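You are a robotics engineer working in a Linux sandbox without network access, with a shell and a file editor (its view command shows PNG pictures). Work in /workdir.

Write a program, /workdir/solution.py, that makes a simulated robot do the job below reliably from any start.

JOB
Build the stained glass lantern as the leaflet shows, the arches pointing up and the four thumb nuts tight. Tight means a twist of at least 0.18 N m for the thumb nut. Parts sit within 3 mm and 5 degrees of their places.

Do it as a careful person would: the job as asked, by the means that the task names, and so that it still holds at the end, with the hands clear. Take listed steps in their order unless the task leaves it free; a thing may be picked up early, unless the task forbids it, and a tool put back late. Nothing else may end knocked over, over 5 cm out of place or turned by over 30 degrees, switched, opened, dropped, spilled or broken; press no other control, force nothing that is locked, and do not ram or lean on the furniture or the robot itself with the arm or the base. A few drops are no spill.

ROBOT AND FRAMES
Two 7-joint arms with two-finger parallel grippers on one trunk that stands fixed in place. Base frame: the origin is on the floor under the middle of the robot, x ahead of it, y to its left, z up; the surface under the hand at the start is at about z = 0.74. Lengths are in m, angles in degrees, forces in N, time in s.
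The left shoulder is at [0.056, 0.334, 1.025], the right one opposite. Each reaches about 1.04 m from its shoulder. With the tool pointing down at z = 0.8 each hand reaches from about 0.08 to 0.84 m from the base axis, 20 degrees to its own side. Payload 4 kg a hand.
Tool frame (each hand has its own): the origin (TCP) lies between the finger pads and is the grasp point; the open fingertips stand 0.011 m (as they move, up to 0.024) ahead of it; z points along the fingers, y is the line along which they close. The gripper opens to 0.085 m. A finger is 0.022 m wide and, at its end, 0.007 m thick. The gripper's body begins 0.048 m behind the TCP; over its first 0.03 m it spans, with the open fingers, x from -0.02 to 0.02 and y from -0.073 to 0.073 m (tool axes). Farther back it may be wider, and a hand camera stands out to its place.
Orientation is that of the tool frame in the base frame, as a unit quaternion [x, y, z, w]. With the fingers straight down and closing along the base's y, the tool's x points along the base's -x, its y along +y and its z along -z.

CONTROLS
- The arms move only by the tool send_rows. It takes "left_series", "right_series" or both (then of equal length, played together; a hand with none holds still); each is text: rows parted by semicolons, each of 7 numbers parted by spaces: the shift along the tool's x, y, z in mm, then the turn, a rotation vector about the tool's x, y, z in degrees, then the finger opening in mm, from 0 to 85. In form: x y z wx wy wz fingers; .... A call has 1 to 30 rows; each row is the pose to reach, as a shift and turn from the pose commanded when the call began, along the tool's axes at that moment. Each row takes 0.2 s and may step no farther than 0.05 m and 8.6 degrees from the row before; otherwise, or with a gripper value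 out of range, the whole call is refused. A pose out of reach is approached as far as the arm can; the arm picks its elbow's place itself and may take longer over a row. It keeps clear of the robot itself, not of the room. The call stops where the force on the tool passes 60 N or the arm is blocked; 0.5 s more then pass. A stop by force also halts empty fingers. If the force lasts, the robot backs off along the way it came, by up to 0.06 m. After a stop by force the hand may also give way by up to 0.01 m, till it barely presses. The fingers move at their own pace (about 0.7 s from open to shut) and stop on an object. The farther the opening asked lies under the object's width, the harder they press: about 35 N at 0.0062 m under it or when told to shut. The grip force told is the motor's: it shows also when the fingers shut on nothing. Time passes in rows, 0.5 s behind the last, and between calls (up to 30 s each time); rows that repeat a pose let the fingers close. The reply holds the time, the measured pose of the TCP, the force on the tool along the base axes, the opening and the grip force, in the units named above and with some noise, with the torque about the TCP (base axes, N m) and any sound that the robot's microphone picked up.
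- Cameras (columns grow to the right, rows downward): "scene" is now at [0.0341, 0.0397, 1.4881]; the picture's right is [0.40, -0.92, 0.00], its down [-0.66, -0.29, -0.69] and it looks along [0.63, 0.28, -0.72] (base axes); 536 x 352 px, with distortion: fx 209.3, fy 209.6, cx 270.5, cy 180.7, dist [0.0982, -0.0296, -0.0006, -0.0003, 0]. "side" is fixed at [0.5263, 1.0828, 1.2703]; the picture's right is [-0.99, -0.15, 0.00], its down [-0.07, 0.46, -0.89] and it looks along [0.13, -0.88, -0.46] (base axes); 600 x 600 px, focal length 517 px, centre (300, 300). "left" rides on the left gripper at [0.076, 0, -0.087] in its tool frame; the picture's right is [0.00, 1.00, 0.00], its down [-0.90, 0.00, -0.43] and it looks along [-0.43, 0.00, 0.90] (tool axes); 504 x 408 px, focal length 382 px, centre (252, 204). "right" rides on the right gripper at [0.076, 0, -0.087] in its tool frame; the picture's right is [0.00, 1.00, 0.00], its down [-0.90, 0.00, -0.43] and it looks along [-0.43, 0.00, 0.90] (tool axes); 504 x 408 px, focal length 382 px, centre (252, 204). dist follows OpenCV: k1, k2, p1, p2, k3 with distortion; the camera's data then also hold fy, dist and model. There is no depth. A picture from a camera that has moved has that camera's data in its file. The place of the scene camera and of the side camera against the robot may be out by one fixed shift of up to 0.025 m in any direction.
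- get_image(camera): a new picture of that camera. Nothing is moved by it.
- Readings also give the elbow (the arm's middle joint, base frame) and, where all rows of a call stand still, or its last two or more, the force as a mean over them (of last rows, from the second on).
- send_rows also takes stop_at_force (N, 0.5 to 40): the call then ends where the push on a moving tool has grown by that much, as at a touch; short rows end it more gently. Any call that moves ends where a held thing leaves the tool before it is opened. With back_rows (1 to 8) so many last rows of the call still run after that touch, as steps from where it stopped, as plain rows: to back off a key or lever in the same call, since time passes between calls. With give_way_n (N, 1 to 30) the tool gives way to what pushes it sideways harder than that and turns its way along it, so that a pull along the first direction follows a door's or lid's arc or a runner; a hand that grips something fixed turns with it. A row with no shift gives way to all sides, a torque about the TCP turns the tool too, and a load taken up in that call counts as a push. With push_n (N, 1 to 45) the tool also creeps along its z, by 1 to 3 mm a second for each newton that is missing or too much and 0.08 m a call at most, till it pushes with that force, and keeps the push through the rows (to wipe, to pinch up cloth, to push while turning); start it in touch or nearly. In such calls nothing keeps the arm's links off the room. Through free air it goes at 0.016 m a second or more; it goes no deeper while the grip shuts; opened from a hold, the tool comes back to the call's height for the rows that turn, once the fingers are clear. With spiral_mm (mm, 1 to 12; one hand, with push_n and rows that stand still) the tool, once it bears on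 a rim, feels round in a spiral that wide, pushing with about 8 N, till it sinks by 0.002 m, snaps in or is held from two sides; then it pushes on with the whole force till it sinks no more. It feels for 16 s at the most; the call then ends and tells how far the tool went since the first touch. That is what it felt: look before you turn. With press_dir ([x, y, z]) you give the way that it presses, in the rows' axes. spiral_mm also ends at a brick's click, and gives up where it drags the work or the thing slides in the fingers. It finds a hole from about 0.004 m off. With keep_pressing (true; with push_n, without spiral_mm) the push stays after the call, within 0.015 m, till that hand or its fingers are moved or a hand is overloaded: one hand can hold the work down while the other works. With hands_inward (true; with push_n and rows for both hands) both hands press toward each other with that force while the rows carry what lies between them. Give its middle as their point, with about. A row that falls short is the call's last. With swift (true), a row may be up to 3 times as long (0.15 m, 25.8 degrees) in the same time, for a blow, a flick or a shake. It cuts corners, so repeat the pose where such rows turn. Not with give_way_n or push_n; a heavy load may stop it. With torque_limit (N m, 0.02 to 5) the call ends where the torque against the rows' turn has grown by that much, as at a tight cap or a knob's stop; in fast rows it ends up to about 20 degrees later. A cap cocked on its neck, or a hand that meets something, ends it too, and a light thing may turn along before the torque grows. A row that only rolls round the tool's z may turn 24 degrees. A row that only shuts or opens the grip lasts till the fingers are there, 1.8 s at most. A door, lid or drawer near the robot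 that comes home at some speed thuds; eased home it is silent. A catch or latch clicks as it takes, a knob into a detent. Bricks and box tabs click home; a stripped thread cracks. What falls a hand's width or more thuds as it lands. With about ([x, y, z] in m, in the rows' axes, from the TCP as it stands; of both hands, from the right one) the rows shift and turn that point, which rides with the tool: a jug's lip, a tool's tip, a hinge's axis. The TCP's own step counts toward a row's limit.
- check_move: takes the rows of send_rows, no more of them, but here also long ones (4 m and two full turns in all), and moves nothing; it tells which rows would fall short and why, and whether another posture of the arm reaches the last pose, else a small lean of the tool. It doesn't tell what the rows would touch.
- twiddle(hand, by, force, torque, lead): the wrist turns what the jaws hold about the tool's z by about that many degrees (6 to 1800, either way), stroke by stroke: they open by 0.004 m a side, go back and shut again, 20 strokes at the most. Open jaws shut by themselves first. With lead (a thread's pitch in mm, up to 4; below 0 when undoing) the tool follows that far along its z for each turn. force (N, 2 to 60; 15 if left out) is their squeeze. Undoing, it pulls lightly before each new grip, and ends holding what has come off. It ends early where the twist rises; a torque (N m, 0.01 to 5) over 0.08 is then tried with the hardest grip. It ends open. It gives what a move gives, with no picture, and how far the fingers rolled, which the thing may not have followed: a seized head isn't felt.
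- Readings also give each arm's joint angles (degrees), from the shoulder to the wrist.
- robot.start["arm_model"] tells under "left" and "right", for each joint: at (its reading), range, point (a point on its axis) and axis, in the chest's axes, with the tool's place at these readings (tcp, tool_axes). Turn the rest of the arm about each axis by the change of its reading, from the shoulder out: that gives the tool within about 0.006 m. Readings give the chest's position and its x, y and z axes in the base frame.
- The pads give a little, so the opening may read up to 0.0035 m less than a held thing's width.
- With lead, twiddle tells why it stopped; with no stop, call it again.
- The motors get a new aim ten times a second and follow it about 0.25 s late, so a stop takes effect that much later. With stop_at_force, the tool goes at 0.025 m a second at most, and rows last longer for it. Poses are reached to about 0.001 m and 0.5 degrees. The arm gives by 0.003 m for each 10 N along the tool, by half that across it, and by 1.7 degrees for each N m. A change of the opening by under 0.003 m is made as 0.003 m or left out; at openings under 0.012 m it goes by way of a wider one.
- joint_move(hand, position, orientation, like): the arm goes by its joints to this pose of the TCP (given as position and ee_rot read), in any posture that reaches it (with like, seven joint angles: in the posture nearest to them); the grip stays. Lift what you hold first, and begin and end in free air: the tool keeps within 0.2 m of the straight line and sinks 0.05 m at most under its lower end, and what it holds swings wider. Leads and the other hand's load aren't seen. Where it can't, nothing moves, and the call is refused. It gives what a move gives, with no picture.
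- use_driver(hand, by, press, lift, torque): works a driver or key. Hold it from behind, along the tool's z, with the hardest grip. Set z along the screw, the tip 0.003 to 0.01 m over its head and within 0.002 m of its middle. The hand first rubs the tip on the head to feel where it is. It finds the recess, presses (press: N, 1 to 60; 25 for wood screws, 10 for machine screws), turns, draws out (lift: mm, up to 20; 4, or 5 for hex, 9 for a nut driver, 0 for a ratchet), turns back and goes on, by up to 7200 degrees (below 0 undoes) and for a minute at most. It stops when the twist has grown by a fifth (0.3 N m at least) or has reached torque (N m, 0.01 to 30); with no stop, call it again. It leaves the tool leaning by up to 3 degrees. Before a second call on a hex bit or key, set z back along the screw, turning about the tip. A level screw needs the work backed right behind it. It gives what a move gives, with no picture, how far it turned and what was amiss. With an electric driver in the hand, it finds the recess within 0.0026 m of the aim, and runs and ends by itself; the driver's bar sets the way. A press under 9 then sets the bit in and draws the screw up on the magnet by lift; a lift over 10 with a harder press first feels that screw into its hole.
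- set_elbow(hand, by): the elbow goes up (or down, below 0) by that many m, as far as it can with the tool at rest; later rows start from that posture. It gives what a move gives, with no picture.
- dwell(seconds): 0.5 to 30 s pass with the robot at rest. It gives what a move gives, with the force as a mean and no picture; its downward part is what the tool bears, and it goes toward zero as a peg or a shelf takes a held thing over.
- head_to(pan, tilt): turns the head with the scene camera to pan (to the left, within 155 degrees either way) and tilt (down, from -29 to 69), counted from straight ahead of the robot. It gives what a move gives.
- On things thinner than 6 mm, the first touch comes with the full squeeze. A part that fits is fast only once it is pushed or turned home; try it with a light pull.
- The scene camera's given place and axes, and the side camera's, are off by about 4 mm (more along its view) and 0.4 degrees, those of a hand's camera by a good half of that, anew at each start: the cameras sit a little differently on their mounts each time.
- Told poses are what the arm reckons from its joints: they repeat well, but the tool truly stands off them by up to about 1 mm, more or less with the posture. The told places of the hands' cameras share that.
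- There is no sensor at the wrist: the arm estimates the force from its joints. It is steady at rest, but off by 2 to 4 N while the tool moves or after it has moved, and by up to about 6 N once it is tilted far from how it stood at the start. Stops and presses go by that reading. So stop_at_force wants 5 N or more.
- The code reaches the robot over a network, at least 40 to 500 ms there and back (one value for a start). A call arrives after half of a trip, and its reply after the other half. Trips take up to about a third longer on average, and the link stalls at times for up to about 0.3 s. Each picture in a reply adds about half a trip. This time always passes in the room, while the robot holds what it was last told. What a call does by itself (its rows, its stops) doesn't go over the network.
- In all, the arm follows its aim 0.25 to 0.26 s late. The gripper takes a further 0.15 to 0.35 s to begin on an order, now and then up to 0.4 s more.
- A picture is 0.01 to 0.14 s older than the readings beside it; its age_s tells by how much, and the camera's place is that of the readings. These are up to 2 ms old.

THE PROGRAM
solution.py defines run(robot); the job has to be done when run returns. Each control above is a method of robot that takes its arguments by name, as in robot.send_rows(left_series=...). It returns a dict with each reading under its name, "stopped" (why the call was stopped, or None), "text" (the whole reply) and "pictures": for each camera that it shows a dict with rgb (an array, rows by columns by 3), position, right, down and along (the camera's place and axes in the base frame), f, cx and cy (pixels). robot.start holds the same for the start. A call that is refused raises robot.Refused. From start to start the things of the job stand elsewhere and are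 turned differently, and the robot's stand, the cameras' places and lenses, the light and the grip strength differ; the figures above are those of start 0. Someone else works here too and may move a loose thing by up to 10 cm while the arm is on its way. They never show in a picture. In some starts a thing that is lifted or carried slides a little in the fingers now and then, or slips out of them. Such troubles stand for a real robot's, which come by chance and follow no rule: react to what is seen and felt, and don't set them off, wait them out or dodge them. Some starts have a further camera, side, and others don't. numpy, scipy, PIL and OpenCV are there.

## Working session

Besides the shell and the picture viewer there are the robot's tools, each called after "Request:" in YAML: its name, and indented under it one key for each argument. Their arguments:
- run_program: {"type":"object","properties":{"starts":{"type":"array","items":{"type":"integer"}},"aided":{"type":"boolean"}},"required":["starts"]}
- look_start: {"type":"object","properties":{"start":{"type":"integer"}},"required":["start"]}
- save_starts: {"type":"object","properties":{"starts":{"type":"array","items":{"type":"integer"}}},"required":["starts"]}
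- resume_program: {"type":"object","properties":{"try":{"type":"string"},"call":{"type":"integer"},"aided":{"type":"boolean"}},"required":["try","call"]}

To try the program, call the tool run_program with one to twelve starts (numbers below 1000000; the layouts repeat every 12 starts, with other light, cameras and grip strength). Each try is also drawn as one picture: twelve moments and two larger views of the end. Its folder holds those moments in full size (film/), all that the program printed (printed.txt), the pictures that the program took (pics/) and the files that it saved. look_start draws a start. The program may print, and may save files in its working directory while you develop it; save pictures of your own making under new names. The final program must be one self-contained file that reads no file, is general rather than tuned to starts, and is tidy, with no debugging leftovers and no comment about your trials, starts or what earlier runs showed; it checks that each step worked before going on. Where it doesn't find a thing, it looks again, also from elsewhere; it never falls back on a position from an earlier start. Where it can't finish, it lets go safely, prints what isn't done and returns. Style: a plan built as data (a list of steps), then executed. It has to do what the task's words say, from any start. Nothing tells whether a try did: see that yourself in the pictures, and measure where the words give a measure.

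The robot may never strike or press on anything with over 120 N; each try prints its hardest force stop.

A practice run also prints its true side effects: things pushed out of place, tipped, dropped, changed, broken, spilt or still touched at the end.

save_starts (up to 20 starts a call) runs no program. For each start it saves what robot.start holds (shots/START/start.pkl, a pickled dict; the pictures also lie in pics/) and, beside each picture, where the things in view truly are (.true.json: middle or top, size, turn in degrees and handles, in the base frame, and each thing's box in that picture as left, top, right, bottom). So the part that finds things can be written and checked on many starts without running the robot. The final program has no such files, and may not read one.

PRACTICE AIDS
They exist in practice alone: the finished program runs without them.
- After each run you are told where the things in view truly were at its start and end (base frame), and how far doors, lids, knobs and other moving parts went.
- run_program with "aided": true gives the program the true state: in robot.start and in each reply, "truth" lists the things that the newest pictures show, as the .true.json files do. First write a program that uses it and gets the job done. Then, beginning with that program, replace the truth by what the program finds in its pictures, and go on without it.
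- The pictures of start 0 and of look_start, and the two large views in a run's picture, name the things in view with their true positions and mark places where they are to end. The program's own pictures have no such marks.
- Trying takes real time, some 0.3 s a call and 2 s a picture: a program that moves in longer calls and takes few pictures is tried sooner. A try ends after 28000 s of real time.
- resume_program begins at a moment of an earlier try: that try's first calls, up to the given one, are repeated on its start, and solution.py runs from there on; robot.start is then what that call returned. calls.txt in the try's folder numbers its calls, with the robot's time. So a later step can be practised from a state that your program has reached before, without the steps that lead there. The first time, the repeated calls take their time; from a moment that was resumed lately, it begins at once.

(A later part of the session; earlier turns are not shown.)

```bash
cd /workdir && wc -l src/*.py && cat src/a_head.py src/e_holds.py
```

```text
  104 src/a_head.py
  230 src/b_shapes.py
  418 src/c_vision.py
  218 src/d_arm.py
  190 src/e_bench.py
  241 src/e_holds.py
  495 src/f_skills.py
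   64 src/g_plan.py
 1960 total
"""Build the stained glass lantern with two arms, guided by the hand cameras.

Lengths are in mm and angles in degrees. A pose is a 4 x 4 matrix in the base frame of the robot.
Every part has its origin in the middle of its underside, with z up.
"""

import heapq
import itertools
from dataclasses import dataclass, field, replace
from functools import cached_property, lru_cache

import cv2
import numpy as np
from scipy.optimize import linear_sum_assignment
from scipy.spatial import ConvexHull, cKDTree
from scipy.spatial.transform import Rotation


class Trouble(Exception):
    """A step did not work out; it may be tried again."""


class DeadEnd(Trouble):
    """A step cannot be done."""


# ---------------------------------------------------------------- poses

UP = np.array([0.0, 0.0, 1.0])
DOWNWARD = np.diag([-1.0, 1.0, -1.0, 1.0])


def shift(x=0.0, y=0.0, z=0.0):
    pose = np.eye(4)
    pose[:3, 3] = x, y, z
    return pose


def turn(x=0.0, y=0.0, z=0.0):
    """The turn by a rotation vector."""
    pose = np.eye(4)
    pose[:3, :3] = Rotation.from_rotvec([x, y, z], degrees=True).as_matrix()
    return pose


def placed(x, y, z, yaw=0.0):
    return shift(x, y, z) @ turn(z=yaw)


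def inverse(pose):
    return np.linalg.inv(pose)


def moved(pose, points):
    return np.asarray(points, float) @ pose[:3, :3].T + pose[:3, 3]


def turn_of(pose):
    return Rotation.from_matrix(pose[:3, :3]).as_rotvec(degrees=True)


def turned_about(pose, pivot, rotation):
    return shift(*pivot) @ turn(*rotation) @ shift(*-np.asarray(pivot)) @ pose


def steps_between(start, goal, largest_turn):
    change = inverse(start) @ goal
    count = int(norm(turn_of(change)) / largest_turn) + 1
    return [start @ shift(*t * change[:3, 3]) @ turn(*t * turn_of(change)) for t in np.arange(1, count + 1) / count]


def heading(vector):
    return np.degrees(np.arctan2(vector[1], vector[0]))


def wrapped(angle, period=360.0):
    return (angle + period / 2) % period - period / 2


def norm(vector):
    return float(np.linalg.norm(vector))


def unit(vectors):
    return vectors / (np.linalg.norm(vectors, axis=-1, keepdims=True) + 1e-9)


def angle_between(one, other):
    return float(np.degrees(np.arctan2(norm(np.cross(one, other)), np.dot(one, other))))


def swing_and_yaw(pose):
    """Splits a pose into the lean of its z axis from upright (a rotation vector) and a yaw."""
    swing = unit(np.cross(UP, pose[:3, 2])) * lean_of(pose)
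    return swing, heading((turn(*-swing) @ pose)[:3, 0])


def lean_of(pose):
    return float(np.degrees(np.arctan2(np.hypot(*pose[:2, 2]), pose[2, 2])))


def tool_pose(place, yaw, tilt=0.0):
    """The hand points down, its camera looks toward yaw; tilt swings the fingertips that way."""
    return placed(*place, yaw) @ turn(y=-tilt) @ DOWNWARD


# ---------------------------------------------------------------- choosing a hold

TILTS = (0, 10, 20, 30, 40, 50)
ROUND = (0, 20, 160, 180, 200, 340)
ALONG_PANE = [(0, z) for z in range(14, 91, 19)]
ROUND_PANE = [(x, z) for x in (-25, 0, 25) for z in (14, 52, 90) if x or z != 52]

# Grips for parts that have fallen over: the width, the turns about the part's axis, the spots (x, z) to aim at,
# the angles from its top, and how far the fingertips pass the spot.
SIDE_GRIPS = {
    POST: [(20, (0, 90, 180, 270), [(0, z) for z in range(15, 96, 16)], range(45, 136, 15), (8, 2))],
    CANDLE: [(38, ROUND, [(0, 24), (0, 34)], range(45, 181, 15), (14, 8))],
    NUT: [(25.4, ROUND, [(0, 6)], range(60, 181, 8), (9, 6, 4))],
    ROOF: [(18, ROUND, [(0, 61)], range(60, 141, 8), (8, 5, 2))],
    PANE: [(4, (0, 180), ROUND_PANE, range(0, 181, 15), (10,)),
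           (78.5, (90, 270), ALONG_PANE, range(50, 131, 20), (8,)),
           (78.5, (90, 270), ALONG_PANE, (90,), (1.7,)),
           (78.5, (90, 270), ALONG_PANE, (80, 100), (-0.25,)),
           (78.5, (90, 270), ALONG_PANE, (70, 110), (-2.2,))],
}
MEETING_PLACE = (520, 0, 990)


class Hand:
    """The room that the hand takes, with what it carries."""

    def __init__(self, gap, load=None, grip=None):
        self.solids, self.corners = hand_shape(gap).solids, hand_shape(gap).corners
        if load:
            self.solids = self.solids + Thing(load.kind, inverse(grip)).solids()
            self.corners = np.vstack([self.corners, moved(inverse(grip), load.kind.shape.corners)])

    def lowest(self, pose):
        return moved(pose, self.corners)[:, 2].min()

    def meets(self, pose, obstacles, margin):
        local = moved(inverse(pose), obstacles)
        near = np.all((local > self.corners.min(0) - margin) & (local < self.corners.max(0) + margin), axis=1)
        return inside(local[near], self.solids, margin).any()


@dataclass(eq=False)
class Hold:
    arm: Arm
    width: float
    grip: np.ndarray            # the tool in the frame of the thing
    effort: float = 0.0
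    lean: float = None          # of an upright thing, once the fingers have straightened it
    spin: np.ndarray = None     # how the thing is turned in its seat; None if it cannot be mounted in this hold

    def grasp(self, thing):
        if self.lean is None:
            return thing.pose @ self.grip
        return standing(thing) @ turned_about(self.grip, 8 * UP, (self.lean, 0, 0))


def open_width(width):
    return min(width + 18, 85)


def backed(pose, distance):
    return pose @ shift(z=-distance)


def top_grip(kind, yaw, tilt):
    """The pose of the tool in the frame of a thing that it holds from above, with the hand tilted toward yaw."""
    corner_drop = 11 * np.sin(np.radians(tilt))
    tips = turn(z=yaw) @ shift(-(12 - corner_drop) * np.tan(np.radians(tilt)), 0, kind.tip_height + corner_drop)
    return tips @ tool_pose((0, 0, 0), 0, -tilt) @ shift(z=-tip_lead(kind.width))


@lru_cache(maxsize=None)
def side_grips(kind):
    """The width, pose and effort of each grip for a part that has fallen over."""
    grips = []
    for width, *choices in SIDE_GRIPS.get(kind, ()):
        for yaw, (x, z), angle, depth, camera_side in itertools.product(*choices, (1, -1)):
            grip = (turn(z=yaw) @ shift(x, 0, z) @ turn(y=camera_side * angle) @ DOWNWARD
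                    @ shift(z=depth - tip_lead(width)))
            if not Hand(width + 4).meets(grip, kind.shape.skin, 0.5):
                grips.append((width, grip, 2 + max(8 - depth, 0) / 4 + (z / 60 if kind is PANE else 0)))
    return grips


def cheapest(options, *costs):
    """The least sum of the costs and the option that has it. A cost is only worked out while its option can win."""
    heap = [(0.0, 0, i, option) for i, option in enumerate(options)]
    while heap:
        total, stage, i, option = heapq.heappop(heap)
        if stage == len(costs):
            return total, option
        total += costs[stage](option)
        if total < np.inf:
            heapq.heappush(heap, (total, stage + 1, i, option))
    return np.inf, None


def strain(arm, pose, rise):
    """How awkward a pose is for an arm that must also lift from it; endless if it cannot be done."""
    if pose[2, 2] > -np.cos(np.radians(68)) or arm.spare_reach(shift(z=rise) @ pose) < 7:
        return np.inf
    spare, roll, bend = arm.spare_reach(shift(z=rise) @ pose), abs(arm.roll(pose)), arm.bend(pose)
    across = -arm.side * arm.bearing(arm.wrist(backed(pose, 60)))
    if roll > 140 or abs(bend) > 110 or across > 72:
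        return np.inf
    return ((roll / 110) ** 2 + max(30 - spare, 0) / 15 + max(bend - 100, 0) / 10 + np.clip(20 - bend, 0, 45) / 15
            + max(across - 48, 0) / 10)


def stance(thing, width, grip):
    """The cost and pose of the best way to set a thing on the table from a grip: upright, or else lying."""
    kind = thing.kind
    square = turn(z=90 - heading(grip[:3, 1]))
    leans = [(lean / 20, lean) for lean in np.arange(0, kind.rises_from + 1, 4)]
    leans += [(6 + abs(extra) / 6, kind.lies_at + extra) for extra in (-24, -12, 0, 12, 24)]
    options = []
    for (cost, lean), side in itertools.product(leans, (1, -1)):
        pose = turn(y=side * lean) @ square
        pose = shift(z=TABLE - Thing(kind, pose).lowest) @ pose
        tilt = lean_of(pose @ grip @ DOWNWARD)
        if tilt < 55 and Hand(width).lowest(pose @ grip) > TABLE:
            options.append((cost + tilt / 40, pose))
    return min(options, key=lambda option: option[0], default=(np.inf, None))


class Planner:
    """Chooses how the hands take one thing and where they bring it."""

    def __init__(self, bench, thing):
        self.bench, self.thing, self.obstacles = bench, thing, bench.obstacles(thing)

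    def top_holds(self, arms, tilts=TILTS, in_the_air=False):
        kind = self.thing.kind
        leans = (None,) if in_the_air or lean_of(self.thing.pose) > 7 else kind.leans
        return [Hold(arm, kind.width, top_grip(kind, yaw, tilt), tilt / 15 + abs(lean or 0) / 4, lean)
                for arm, yaw, tilt, lean in itertools.product(arms, np.arange(0, 360, kind.grip_period), tilts, leans)]

    def side_holds(self, arms):
        upright = lean_of(self.thing.pose) < 7
        return [Hold(arm, width, grip, effort + 6 * upright)
                for arm in arms for width, grip, effort in side_grips(self.thing.kind)]

    def crowding(self, width, pose, obstacles=None, margins=(1, 4, 8)):
        """How near the open hand comes to the obstacles on its way to a pose; endless if it meets one."""
        hand, obstacles = Hand(open_width(width)), self.obstacles if obstacles is None else obstacles
        if any(hand.meets(backed(pose, margins[0] + back), obstacles, margins[0]) for back in (0, 30, 70, 120)):
            return np.inf
        return sum(0.7 * hand.meets(backed(pose, margin), obstacles, margin) for margin in margins[1:])

    def best_hold(self, holds, *further_costs):
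        """The hold that is easiest to take, all costs counted, or None."""
        def reach(hold):
            grasp = hold.grasp(self.thing)
            if Hand(hold.width).lowest(grasp) < TABLE:
                return np.inf
            failures = sum(alike(BASE, grasp, failed, 60, 25) and grasp[:3, 0] @ failed[:3, 0] > 0.9
                           for failed in self.bench.failed_grasps)
            return (hold.effort + strain(hold.arm, grasp, 20) + (not hold.arm.calibrated) + 3 * failures
                    + max(lean_of(grasp @ DOWNWARD) - 45, 0) / 4)

        return cheapest(holds, reach, lambda hold: self.crowding(hold.width, hold.grasp(self.thing)), *further_costs)[1]

    def mounting(self, arm, grip, seat):
        """The cost of the easiest way to lower the thing into its seat in this grip, and its spin in the seat."""
        kind, pose = self.thing.kind, self.bench.base.pose @ seat.pose
        return cheapest([turn(z=spin) for spin in range(0, 360, kind.period or 15)],
                        lambda spin: strain(arm, pose @ spin @ grip, seat.drop + 8),
                        lambda spin: self.crowding(kind.width, pose @ spin @ grip))

    def hold_to_mount(self, arms, seat):
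        holds = self.top_holds(arms, (0,) if self.thing.kind is NUT else TILTS)
        hold = self.best_hold(holds, lambda hold: self.mounting(hold.arm, hold.grip, seat)[0])
        return hold and replace(hold, spin=self.mounting(hold.arm, hold.grip, seat)[1])

    def hold_to_draw(self, arms, way):
        """The fingers keep a thing best if they close along the way that it is drawn."""
        return self.best_hold(self.top_holds(arms),
                              lambda hold: strain(hold.arm, shift(*way) @ hold.grasp(self.thing), 0),
                              lambda hold: 6 * (1 - abs(hold.grasp(self.thing)[:3, 1] @ unit(way))))

    def hold_to_move(self, arms):
        """Any hold in which the thing can be lifted, to be set down better or handed over."""
        return self.best_hold(self.top_holds(arms) + self.side_holds(arms),
                              lambda hold: 0 if self.thing.kind is PANE else stance(self.thing, hold.width, hold.grip)[0])

    def resting_place(self, arm, builder, kept_free=()):
        """Where the arm sets down what it holds: in a roomy place within easy reach of the builder arm, or None."""
        thing, pose = self.thing, stance(self.thing, arm.hold.width, arm.grip)[1]
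        if pose is None:
            return None
        room, distance = self.bench.room_for(thing, kept_free=kept_free)(SPOTS), builder.distance(SPOTS)
        costs = (np.linalg.norm(SPOTS - thing.place[:2], axis=1) / 150 + np.maximum(70 - room, 0) / 15
                 + np.maximum(np.abs(distance - 520) - 90, 0) / 15 + np.maximum(arm.distance(SPOTS) - 760, 0) / 15)
        options = [(costs[i], placed(*SPOTS[i], 0, yaw) @ pose) for i in np.argsort(costs + 1e3 * (room < 15))[:600:12]
                   for yaw in range(0, 360, 15) if room[i] >= 15]
        if thing.kind is PANE and lean_of(pose) < 45:
            options = [(0, slot @ turn(z=spin)) for slot, carrier in self.bench.homes(thing) if carrier.kind is RACK
                       for spin in (0, 180)]

        def awkwardness(rest):
            along_reach = abs(rest[:3, 2] @ turn(z=builder.bearing(rest[:3, 3]))[:3, 0])
            return strain(arm, rest @ arm.grip, 30) + 4 * along_reach * (lean_of(rest) > 60)

        option = cheapest(options, lambda option: option[0], lambda option: awkwardness(option[1]),
                          lambda option: self.crowding(arm.hold.width, option[1] @ arm.grip, margins=(1, 10, 25)))[1]
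        return option and option[1]

    def meeting(self, giver, taker):
        """The cost and the pose of the thing for passing it from one hold to another, the hands forming a V."""
        ways = giver.grip[:3, 2], taker.grip[:3, 2]
        if not 40 < angle_between(*ways) < 132:
            return np.inf, None
        down, across = unit(ways[0] + ways[1]), unit(ways[0] - ways[1]) * giver.arm.side
        upright = np.eye(4)
        upright[:3, :3] = np.cross(across, down), -across, -down
        upright = upright @ shift(*-Thing(self.thing.kind, np.eye(4)).middle)
        poses = [placed(*MEETING_PLACE, yaw) @ turn(x=roll) @ turn(y=-pitch) @ upright
                 for yaw, roll, pitch in itertools.product((0, -30, 30), (0, -15, 15), (0, 20))]
        cost, pose = cheapest(poses, *(lambda pose, hold=hold: strain(hold.arm, pose @ hold.grip, 0)
                                       + (lean_of(pose @ hold.grip @ DOWNWARD) / 60) ** 2 for hold in (giver, taker)))
        for moving, still in ((taker, giver), (giver, taker)):
            if cost < np.inf:
                cost += self.crowding(moving.width, moving.grip, moved(still.grip, hand_shape(still.width).skin), (6, 14, 25))
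        return cost, pose

    def hold_to_take_over(self, giver, taker, seat):
        """A hold for the taker in which it can mount the thing, or else from which the giver can take it back."""
        def finals(arm):
            holds = self.top_holds([arm], in_the_air=True)
            endings = [self.mounting(arm, hold.grip, seat) for hold in holds]
            return [replace(hold, effort=hold.effort + cost, spin=spin)
                    for hold, (cost, spin) in zip(holds, endings) if cost < np.inf]

        def best_after(hold, holds, *further_costs):
            return cheapest(holds, lambda other: other.effort, lambda other: self.meeting(hold, other)[0], *further_costs)

        present, returns = replace(giver.hold, grip=giver.grip), finals(giver)
        return (best_after(present, finals(taker))[1]
                or best_after(present, self.side_holds([taker]), lambda hold: min(best_after(hold, returns)[0], 20))[1])
```

```bash
cd /workdir && cat src/f_skills.py
```

```text
# ---------------------------------------------------------------- the work

SURVEY = [(540, 20, 0), (620, 32, 0), (720, 42, 0), (720, 42, 260), (620, 32, 260), (540, 20, 260)]
ALL_ROUND = (-130, -65, 0, 65, 130)
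SEARCH_PLACES = np.array(list(itertools.product((450, 640, 830), range(-380, 600, 190))), float)
BUILDING_REACH, PANE_REACH = 630.0, 705.0
TIGHT_TORQUE, SURE_TORQUE = 0.23, 0.35
THREAD_TURN = 360 * 6 / THREAD_PITCH
PROBES = [(-0.8, 0), (0.8, 0), (0, -0.8), (0, 0.8), (-1.6, 0), (1.6, 0), (0, -1.6), (0, 1.6)]
SNUG, SLID = (0.8, 0.6, 2, 0.3, 2, 0.3), (1.0, 0.6, 10, 1, 6, 3)


class Builder:
    def __init__(self, robot, seats):
        self.rig, self.bench = Rig(robot), Bench(seats)
        self.lost, self.tightened = [], []
        self.front_known = False

    @property
    def base(self):
        return self.bench.base

    @property
    def loaded_arm(self):
        return next((arm for arm in self.rig.arms if arm.load), None)

    def nearest_arm(self, place):
        return min(self.rig.arms, key=lambda arm: arm.distance(place))

    # ------------------------------------------------------------ getting about

    def survey(self):
        """Pictures of the whole table, from both hands at once."""
        views = []
        for x, tilt, sideways in SURVEY:
            goals = {arm: tool_pose((x, 260 * arm.side - 40 + sideways, 1090), 180, -tilt) for arm in self.rig.arms}
            if self.rig.play({arm: arm.route([goal, goal]) for arm, goal in goals.items()}):
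                raise Trouble("an arm was stopped above the table")
            views += [arm.look() for arm in self.rig.arms]
        return views

    def park(self, arm):
        if norm(arm.aim[:3, 3] - arm.parking[:3, 3]) > 20:
            self.arch(arm, arm.parking)

    def travel(self, arm, goal):
        if not self.rig.other(arm).load:
            self.park(self.rig.other(arm))
        self.arch(arm, goal)

    def arch(self, arm, goal):
        """Goes up, across and down, high enough to clear everything."""
        hand, obstacles = Hand(max(arm.gap, arm.opening), arm.load, arm.grip), self.bench.obstacles(arm.load)
        if arm.twisted:
            arm.go(shift(z=max(obstacles[:, 2].max() + 120 - hand.lowest(arm.aim), 0)) @ arm.aim)
            arm.unwind(arm.parking)
        for height in np.arange(TABLE + 128, TABLE + 300, 10):
            ends = [arm.within_reach(shift(z=max(height - hand.lowest(pose), 0)) @ pose, 6) for pose in (arm.aim, goal)]
            if not any(hand.meets(pose, obstacles, 10) for pose in ends[:1] + arm.line(*ends, step=20)):
                break
        arm.go(*ends, goal)
        arm.check_load()

    def view_of(self, arm, place, roll=0.0, height=220.0, slant=0.35):
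        """A slanting view of a place on the table; with no roll the camera looks back toward the robot."""
        spot = np.append(place[:2], TABLE)
        pose = tool_pose(spot + height * UP, arm.bearing(spot) + 180 + roll) @ shift(x=slant * height - 20)
        self.travel(arm, arm.within_reach(pose, pivot=spot))
        return arm.look()

    def look_round(self, place, height):
        arm = self.loaded_arm or min(self.rig.arms, key=lambda arm: arm.distance(place) - 400 * arm.calibrated)
        rolls = ALL_ROUND if arm.roll(arm.aim) < 0 else ALL_ROUND[::-1]
        return [self.view_of(arm, place, roll, height) for roll in rolls]

    # ------------------------------------------------------------ getting ready

    def take_stock(self):
        self.bench.take_stock(self.survey())

    def bring_base_within_reach(self):
        """Draws the base over the table, if it stands too far off for the hands to turn all its nuts."""
        base = self.base
        if self.nearest_arm(base.place).distance(base.place) < BUILDING_REACH:
            return
        paths = base.place[:2] + (SPOTS - base.place[:2])[:, None] * np.linspace(0.2, 1, 9)[:, None]
        loose = [thing for thing in self.bench.things if thing.kind in (NUT, CANDLE, ROOF, CROWN)]
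        room, room_if_cleared = (self.bench.room_for(base, spared)(paths).min(1) for spared in ([], loose))
        beyond = np.min([arm.distance(SPOTS) for arm in self.rig.arms], axis=0) - (BUILDING_REACH - 12)
        cost = (np.linalg.norm(SPOTS - base.place[:2], axis=1) + 20 * np.maximum(beyond, 0)
                + 5 * np.maximum(18 - room, 0) + 400 * (room < 7) + 1e6 * (room_if_cleared < 7))
        way = np.append(SPOTS[cost.argmin()] - base.place[:2], 0)
        swept = np.vstack([base.points(), base.points() + way])
        for thing in sorted(loose, key=lambda thing: not self.is_held(thing)):
            while self.is_held(thing) or inside(thing.points(), [hull(swept)], 5).any():
                self.set_down(self.loaded_arm or self.pick_up(thing), [swept])
                self.find_lost()
        goal = base.place + way
        self.draw(base, way)
        if norm(base.place - goal) > 12:
            raise Trouble("the base did not follow the hand")

    def study_base(self, arm=None):
        """Looks at the base from all round, which shows the errors of the camera and where the plaque is."""
        arm = arm or self.nearest_arm(self.base.place)
        views, sightings = [], []
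        for roll in ALL_ROUND:
            views.append(self.view_of(arm, self.base.place, roll))
            self.relocate(self.base, views[-1])
            sightings.append(self.base.place)
        calibrate(arm, views, sightings, self.base, self.bench.pieces)
        self.front_known = self.front_known or self.bench.face_front(views)
        for roll in (-138, 138, -90, 90, 0):
            if not self.front_known:
                views.append(self.view_of(arm, self.base.place, roll, slant=1.0))
                self.front_known = self.bench.face_front(views)
        if not self.front_known:
            raise Trouble("the plaque on the base cannot be seen")

    def study_rack(self):
        rack = self.bench.all_of(RACK)[0]
        arm = self.nearest_arm(rack.place)
        views = [self.view_of(arm, rack.place)]
        self.relocate(rack, views[0])
        views += [self.view_of(arm, rack.place, roll) for roll in (-135, 135)]
        if fit(rack, views, self.bench.pieces) < 0.5:
            raise Trouble("the pane rack has moved")
        self.bench.name_panes(views)
        for pane in rack.riders:
            self.bench.tell_top_from_bottom(pane, views)

    # ------------------------------------------------------------ finding things again

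    def is_held(self, thing):
        return any(arm.load is thing for arm in self.rig.arms)

    def miss(self, thing, trouble):
        """Notes that a thing has to be sought before the step begins anew."""
        self.lost.append(thing)
        raise Trouble(trouble)

    def relocate(self, thing, view, least=0.5):
        """Finds a thing in a view, near where it was."""
        carrier, others = self.bench.carrier(thing), self.bench.pieces
        start, held = carrier.pose, self.is_held(thing)
        spread = (2, 2, 2, 1, 1, 1) if held else (5, 5, 1.5, 0, 0, 5)
        if fit(carrier, [view], others, spread, shift(*carrier.middle), (12, 8, 5, 3, 2, 1.5)) < least:
            carrier.move_to(start)
            if not held:
                self.miss(carrier, f"the {carrier.name} is not where it was")
        if not held:
            carrier.move_to(shift(z=start[2, 3] - carrier.place[2]) @ carrier.pose)
        if thing is not carrier and fit(thing, [view], others, (1, 1, 0.3, 1.5, 1.5, 2), widths=(5, 3, 2, 1.5)) < 0.3:
            self.miss(thing, f"the {thing.name} is not where it was")

    def find_again(self, thing):
        """Seeks a thing round the place where it was last known to be, and then all over the table."""
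        last = thing.middle[:2]
        for place in [last, *sorted(SEARCH_PLACES, key=lambda place: norm(place - last))]:
            views = self.look_round(place, 330)
            if thing.kind in (BASE, RACK, HOLDER):
                if self.bench.seek(thing, Chart(views, place - 240, place + 240)):
                    return
            elif self.bench.search(thing, views) and self.bench.search(thing, self.look_round(thing.middle, 225)):
                return
        raise DeadEnd(f"the {thing.name} was not found")

    def free_hands(self):
        """Draws back the hands that hold nothing, or no longer hold what they did."""
        for arm in self.rig.arms:
            arm.aim = arm.pose
            if arm.load and not arm.holds():
                arm.load.move_to(arm.pose @ inverse(arm.grip))
                self.lost.append(arm.load)
                self.let_go(arm)
            elif not arm.load and Hand(arm.gap).lowest(arm.aim) < TABLE + 200:
                self.withdraw(arm)

    def find_lost(self):
        while self.lost:
            if not self.is_held(self.lost[0]):
                self.find_again(self.lost[0])
            self.lost = [thing for thing in self.lost if thing is not self.lost[0]]

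    # ------------------------------------------------------------ taking and setting down

    def take(self, thing, hold):
        arm = hold.arm
        arm.opening = 85.0
        self.bench.failed_grasps.append(hold.grasp(thing))
        for distance in (130, 45):
            (self.travel if distance == 130 else Arm.creep)(arm, arm.within_reach(backed(hold.grasp(thing), distance), 5))
            self.relocate(thing, arm.look())
        arm.set_opening(open_width(hold.width))
        arm.creep(backed(hold.grasp(thing), 42), hold.grasp(thing))
        arm.set_opening(0.0)
        x, _, z = moved(inverse(hold.grasp(thing)), arm.pose[:3, 3])
        arm.hold, arm.grip = hold, hold.grip @ shift(x, 0, z)
        if not arm.holds():
            arm.set_opening(open_width(hold.width))
            self.miss(thing, f"the fingers missed the {thing.name}")
        self.bench.failed_grasps.pop()
        arm.load = thing

    def lift(self, thing, hold):
        """Takes a thing and lifts it, along its axis if it may stand in a slot. Tells which arm has it."""
        self.take(thing, hold)
        self.bench.put(thing)
        arm = hold.arm
        pose = arm.aim @ inverse(arm.grip)
        arm.go(shift(*20 * (pose[:3, 2] if lean_of(pose) < 15 else UP)) @ arm.aim, step=8.0)
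        arm.check_load()
        return arm

    def pick_up(self, thing):
        """Lifts a thing in any hold, to be set down better or handed over."""
        hold = Planner(self.bench, thing).hold_to_move(self.rig.arms)
        if not hold:
            raise DeadEnd(f"no hand can get at the {thing.name}")
        for arm in self.rig.arms:
            if not arm.calibrated and (thing.kind is PANE or arm is hold.arm and hold.lean is None):
                self.study_base(arm)
        return self.lift(thing, hold)

    def see_load(self, arm, view):
        """Finds how the load sits in the fingers, where it may have slid down or swung."""
        thing, others = arm.load, self.bench.pieces
        frame = view.tool @ turn(y=np.degrees(np.arctan2(-view.tool[2, 0], -view.tool[2, 2])))
        start = thing.pose
        support = fit(thing, [view], others, SNUG, frame, (8, 5, 3, 2, 1.5, 1.5))
        if support < 0.85:
            snug, thing.pose = thing.pose if support > 0.35 else start, start
            guesses = [(0, 0, depth, 0, swing, 0) for depth in range(0, 31, 5) for swing in (0, -7, 7, -14, 14, -22, 22)]
            slid = best_fit(thing, [view], others, guesses, spread=SLID, frame=frame, widths=(12, 8, 5, 3, 2, 1.5))
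            if slid < max(support + 0.12, 0.5 + norm(thing.middle - Thing(thing.kind, start).middle) / 100):
                thing.pose = snug
        arm.grip = inverse(thing.pose) @ view.tool

    def let_go(self, arm):
        arm.set_opening(open_width(arm.hold.width - 6))
        arm.load = None
        self.withdraw(arm)

    def withdraw(self, arm):
        arm.go(arm.within_reach(backed(arm.aim, 45), 5), step=10.0)
        arm.opening = 85.0
        arm.go(arm.within_reach(backed(arm.aim, 57), 5))

    def set_down(self, arm, kept_free=()):
        """Sets the load down in a roomy place: upright if the hold allows it, or else lying handier."""
        thing = arm.load
        for _ in range(3):
            rest = Planner(self.bench, thing).resting_place(arm, self.nearest_arm(self.base.place), kept_free)
            if rest is None:
                raise DeadEnd(f"there is no way to set the {thing.name} down")
            self.travel(arm, shift(z=28) @ rest @ arm.grip)
            self.see_load(arm, arm.look())
            if alike(thing.kind, thing.pose, shift(z=28) @ rest, 6, 4):
                break
        arm.creep(shift(z=20) @ rest @ arm.grip)
        arm.lower(22, step=1.5)
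        thing.move_to(rest)
        self.let_go(arm)
        if lean_of(rest) > 1:
            self.lost.append(thing)

    def hand_over(self, giver, seat):
        """The other hand takes the load over, in a better hold."""
        thing, planner = giver.load, Planner(self.bench, giver.load)
        hold = planner.hold_to_take_over(giver, self.rig.other(giver), seat)
        if not hold:
            raise DeadEnd(f"the other hand cannot take the {thing.name} over")
        self.travel(giver, planner.meeting(replace(giver.hold, grip=giver.grip), hold)[1] @ giver.grip)
        self.see_load(giver, giver.look())
        if planner.meeting(replace(giver.hold, grip=giver.grip), hold)[0] == np.inf:
            return
        self.bench.things.append(Thing(Kind("hand", hand_shape(giver.gap), 360), giver.pose))
        try:
            self.take(thing, hold)
        except Trouble:
            hold.arm.aim = hold.arm.pose
            self.withdraw(hold.arm)
            raise
        finally:
            self.bench.things.pop()
        self.let_go(giver)

    def draw(self, handle, way):
        """Grips the handle and draws it over the table, with whatever it stands in."""
        carrier = self.bench.carrier(handle)
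        hold = Planner(self.bench, handle).hold_to_draw(self.rig.arms, way)
        if not hold:
            raise DeadEnd(f"the {carrier.name} is out of reach")
        arm = hold.arm
        self.take(handle, hold)
        self.lost.append(carrier)
        try:
            arm.go(shift(*way) @ arm.aim, step=4.0, stop_at_force=35)
        finally:
            carrier.move_to(shift(*(arm.pose @ inverse(arm.grip))[:2, 3] - handle.place[:2]) @ carrier.pose)
            self.let_go(arm)
        self.find_lost()

    # ------------------------------------------------------------ mounting

    def pick_for(self, seat):
        """Lifts a part for the seat, if possible in a hold that will do for mounting it. A fallen part comes first."""
        spare = [piece for piece in self.bench.pieces if piece.name == seat.part and piece not in self.base.riders]
        arm = self.nearest_arm(self.base.place)
        spare.sort(key=lambda piece: (lean_of(piece.pose) < 7, arm.distance(piece.place)))
        for thing in spare:
            planner = Planner(self.bench, thing)
            hold = planner.hold_to_mount(self.rig.arms, seat)
            if hold:
                if not hold.arm.calibrated:
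                    self.study_base(hold.arm)
                if thing.kind is CROWN:
                    self.sight_rods(hold.arm, shift(z=seat.drop + 22) @ seat.pose @ hold.spin @ hold.grip)
                self.lift(thing, hold)
                return
            if lean_of(thing.pose) > 7 and planner.hold_to_move(self.rig.arms):
                self.pick_up(thing)
                return
        thing = spare[0]
        arm, rack = self.nearest_arm(thing.place), self.bench.carrier(thing)
        if rack.kind is RACK and arm.distance(thing.place) > PANE_REACH - 10:
            length = np.clip(arm.distance(thing.place) - PANE_REACH, 10, 45)
            self.draw(min(rack.riders, key=lambda pane: arm.distance(pane.place)),
                      turn(z=arm.bearing(thing.place))[:3, 0] * -length)
        else:
            self.pick_up(thing)

    def fetch(self, seat):
        """Gets a part for the seat into a hold that will do for mounting it. Tells which arm has it."""
        for _ in range(10):
            arm = self.loaded_arm
            if not arm:
                self.pick_for(seat)
            elif arm.hold.spin is not None:
                return arm
            elif arm.load.kind is PANE:
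                self.hand_over(arm, seat)
            else:
                self.set_down(arm)
                self.find_lost()
        raise DeadEnd(f"no arm can bring the {seat.part} to its place")

    def sight_rods(self, arm, tool):
        """The crown plate will hide the base, so the empty hand measures it first from the same place."""
        self.travel(arm, arm.within_reach(self.base.pose @ tool, 5))
        view = arm.look()
        self.relocate(self.base, view)
        self.see_base(view)

    def see_base(self, view):
        self.base.move_to(standing(self.base, TABLE))
        fit(self.base, [view], self.bench.pieces, (2, 2, 0.7, 0, 0, 1), widths=(6, 3, 2, 1.5))

    def entry(self, view, kind, pose, height):
        """Where a part must be at this height above its seat; a pane goes by the grooves, for the posts have play."""
        goal = self.base.pose @ shift(z=height) @ pose
        if kind is not PANE:
            return goal
        grooves = []
        for side in (-1, 1):
            groove = moved(self.base.pose @ pose, (40 * side, 0, POST_TOP - PLATE_TOP))
            post = min(self.bench.all_of(POST), key=lambda post: norm(moved(post.pose, POST_LENGTH * UP) - groove))
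            upright = self.base.pose @ placed(*moved(pose, (ROD_SPACING * side, 0, -POCKET_DEPTH)))
            post.move_to(upright)
            fit(post, [view], self.bench.pieces, (0.5, 0.5, 0.5, 0.1, 0.1, 3), upright @ shift(z=POST_LENGTH), (4, 3, 2, 1.5))
            grooves.append(moved(post.pose @ inverse(upright), groove))
        return placed(*np.mean(grooves, axis=0)[:2], goal[2, 3], heading(grooves[1] - grooves[0]))

    def align(self, arm, pose, height):
        """Brings the load above its seat, till a picture shows the seat where it should be."""
        arm.creep(self.base.pose @ shift(z=height + 6) @ pose @ arm.grip)
        for attempt in range(6):
            view = arm.look()
            if arm.load.kind is not CROWN:
                self.see_base(view)
            goal = self.entry(view, arm.load.kind, pose, height)
            error = inverse(arm.load.pose) @ goal
            square = norm(turn_of(error)[:2]) < 0.6 and abs(turn_of(error)[2]) < 0.4
            if square and norm(error[:2, 3]) < 0.3 + 0.08 * attempt and abs(error[2, 3]) < 1.2:
                return
            correction = shift(*goal[:3, 3] - arm.load.place) if square else goal @ inverse(arm.load.pose)
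            arm.go(shift(z=5) @ correction @ arm.aim, correction @ arm.aim, step=6.0, free=False)

    def check_hold(self, arm, seat, view):
        """A part that has slid too far in the fingers has to be taken anew."""
        self.see_load(arm, view)
        thing, slide = arm.load, arm.hold.grip @ inverse(arm.grip)
        tool = self.base.pose @ seat.pose @ arm.hold.spin @ arm.grip
        if (arm.spare_reach(shift(z=seat.drop + 3) @ tool) < 2 or arm.bend(tool) > 115
                or Hand(arm.gap).meets(tool, self.bench.obstacles(thing), -1)
                or thing.kind is NUT and not alike(NUT, slide, np.eye(4), 5, 3)):
            arm.hold.spin = None
            raise Trouble(f"the {thing.name} has slid too far in the fingers")

    def insert(self, arm, seat):
        kind, pose, drop = arm.load.kind, seat.pose @ arm.hold.spin, seat.drop
        above = max(drop + 22, ROD_TOP + 15 - pose[2, 3])
        beside = shift(*pose[:2, 3] * (1.3 if kind in (POST, PANE) else 0), above) @ pose
        self.travel(arm, arm.within_reach(self.base.pose @ beside @ arm.grip, 5))
        view = arm.look()
        self.check_hold(arm, seat, view)
        if kind is not CROWN:
            self.relocate(self.base, view, 0.3)
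        arm.go(*[arm.within_reach(self.base.pose @ way @ arm.grip, 5) for way in (beside, shift(z=above) @ pose)], step=20.0)
        self.align(arm, pose, drop + 3)
        self.sink(arm, (inverse(self.base.pose @ pose) @ arm.load.pose)[2, 3], drop)

    @staticmethod
    def sink(arm, height, drop):
        """Lowers the load by its height above the seat; while it lands on the rim of its guides, it tries aside."""
        start, rim = arm.aim, drop + 1.5
        left = height - arm.lower(min(height + 1, 17))
        if arm.load.kind is not NUT:
            rim = drop - min(0.4 * drop, 9)
            for aside in PROBES:
                if left > rim:
                    arm.go(shift(*turn(z=heading(start[:3, 0]))[:2, :2] @ aside) @ start, free=False)
                    left = height - arm.lower(min(height + 1, 17))
            for force in (12, 18, 24):
                if 1 < left < rim:
                    left -= arm.lower(left + 1, step=4.0, force=force)
        if left > min(rim, 12):
            arm.go(start, step=8.0)
            raise Trouble(f"the {arm.load.name} does not go in")

    def screw_on(self, arm, nut):
        """Turns a nut down stroke by stroke, till it has stopped three strokes running at their start.

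        Weak fingers may slip on a tight nut, so less twist is asked for once the whole thread has surely been turned.
        """
        axis = np.append(moved(arm.aim, 15 * UP)[:2], (nut.pose @ top_grip(NUT, 0, 0))[2, 3] + 1)
        turned, stopped, resisted = 0.0, False, 0
        for _ in range(40):
            roll, overdue = arm.joint_roll, turned > THREAD_TURN + 500
            stopped = arm.stroke(axis, 3.0 if stopped or overdue else 8.4, TIGHT_TORQUE if overdue else SURE_TORQUE)
            turned += roll - arm.joint_roll
            resisted = resisted + 1 if stopped and (overdue or roll - arm.joint_roll < 30) else 0
            if resisted == 3:
                self.tightened.append(nut)
                return
            arm.roll_back(axis)
        raise Trouble("a thumb nut does not get tight")

    def inspect(self, arm, thing, pose):
        """Checks in a picture that the part sits in its seat, below which it cannot have sunk."""
        view = arm.look()
        self.see_base(view)
        support = fit(thing, [view], self.bench.pieces, (0.8, 0.8, 3, 1, 1, 2), widths=(5, 3, 2, 1.5))
        goal = self.base.pose @ pose
        seen = shift(z=np.clip(goal[2, 3] - thing.place[2], 0, 4)) @ thing.pose
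        if support < (0.65 if thing.kind is PANE else 0.5) or not alike(thing.kind, seen, goal, 2.3, 3):
            self.miss(thing, f"the {thing.name} is not seen in its seat")
        thing.move_to(goal)

    def mount(self, seat):
        """Puts a part into its seat, unless one has found its way there; a nut is then made tight."""
        goal = self.base.pose @ seat.pose
        thing = next((rider for rider in self.base.riders
                      if rider.name == seat.part and norm(rider.place - goal[:3, 3]) < 10), None)
        if not thing:
            arm = self.fetch(seat)
            thing = arm.load
            self.insert(arm, seat)
        elif thing.kind is NUT and not (thing in self.tightened and alike(NUT, thing.pose, goal, 2.5, 3)):
            planner = Planner(self.bench, thing)
            hold = planner.best_hold(planner.top_holds(self.rig.arms, (0,)))
            if not hold:
                raise DeadEnd("no hand can get at a loose thumb nut")
            self.take(thing, hold)
            arm = hold.arm
        else:
            return
        self.bench.put(thing, self.base)
        thing.move_to(self.base.pose @ seat.pose)
        try:
            if thing.kind is NUT:
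                self.screw_on(arm, thing)
        finally:
            self.let_go(arm)
        self.inspect(arm, thing, seat.pose)

    def finish(self):
        """Sets down what a hand may still hold, and takes the hands away."""
        self.free_hands()
        if self.loaded_arm:
            self.set_down(self.loaded_arm)
        for arm in self.rig.arms:
            self.park(arm)
```

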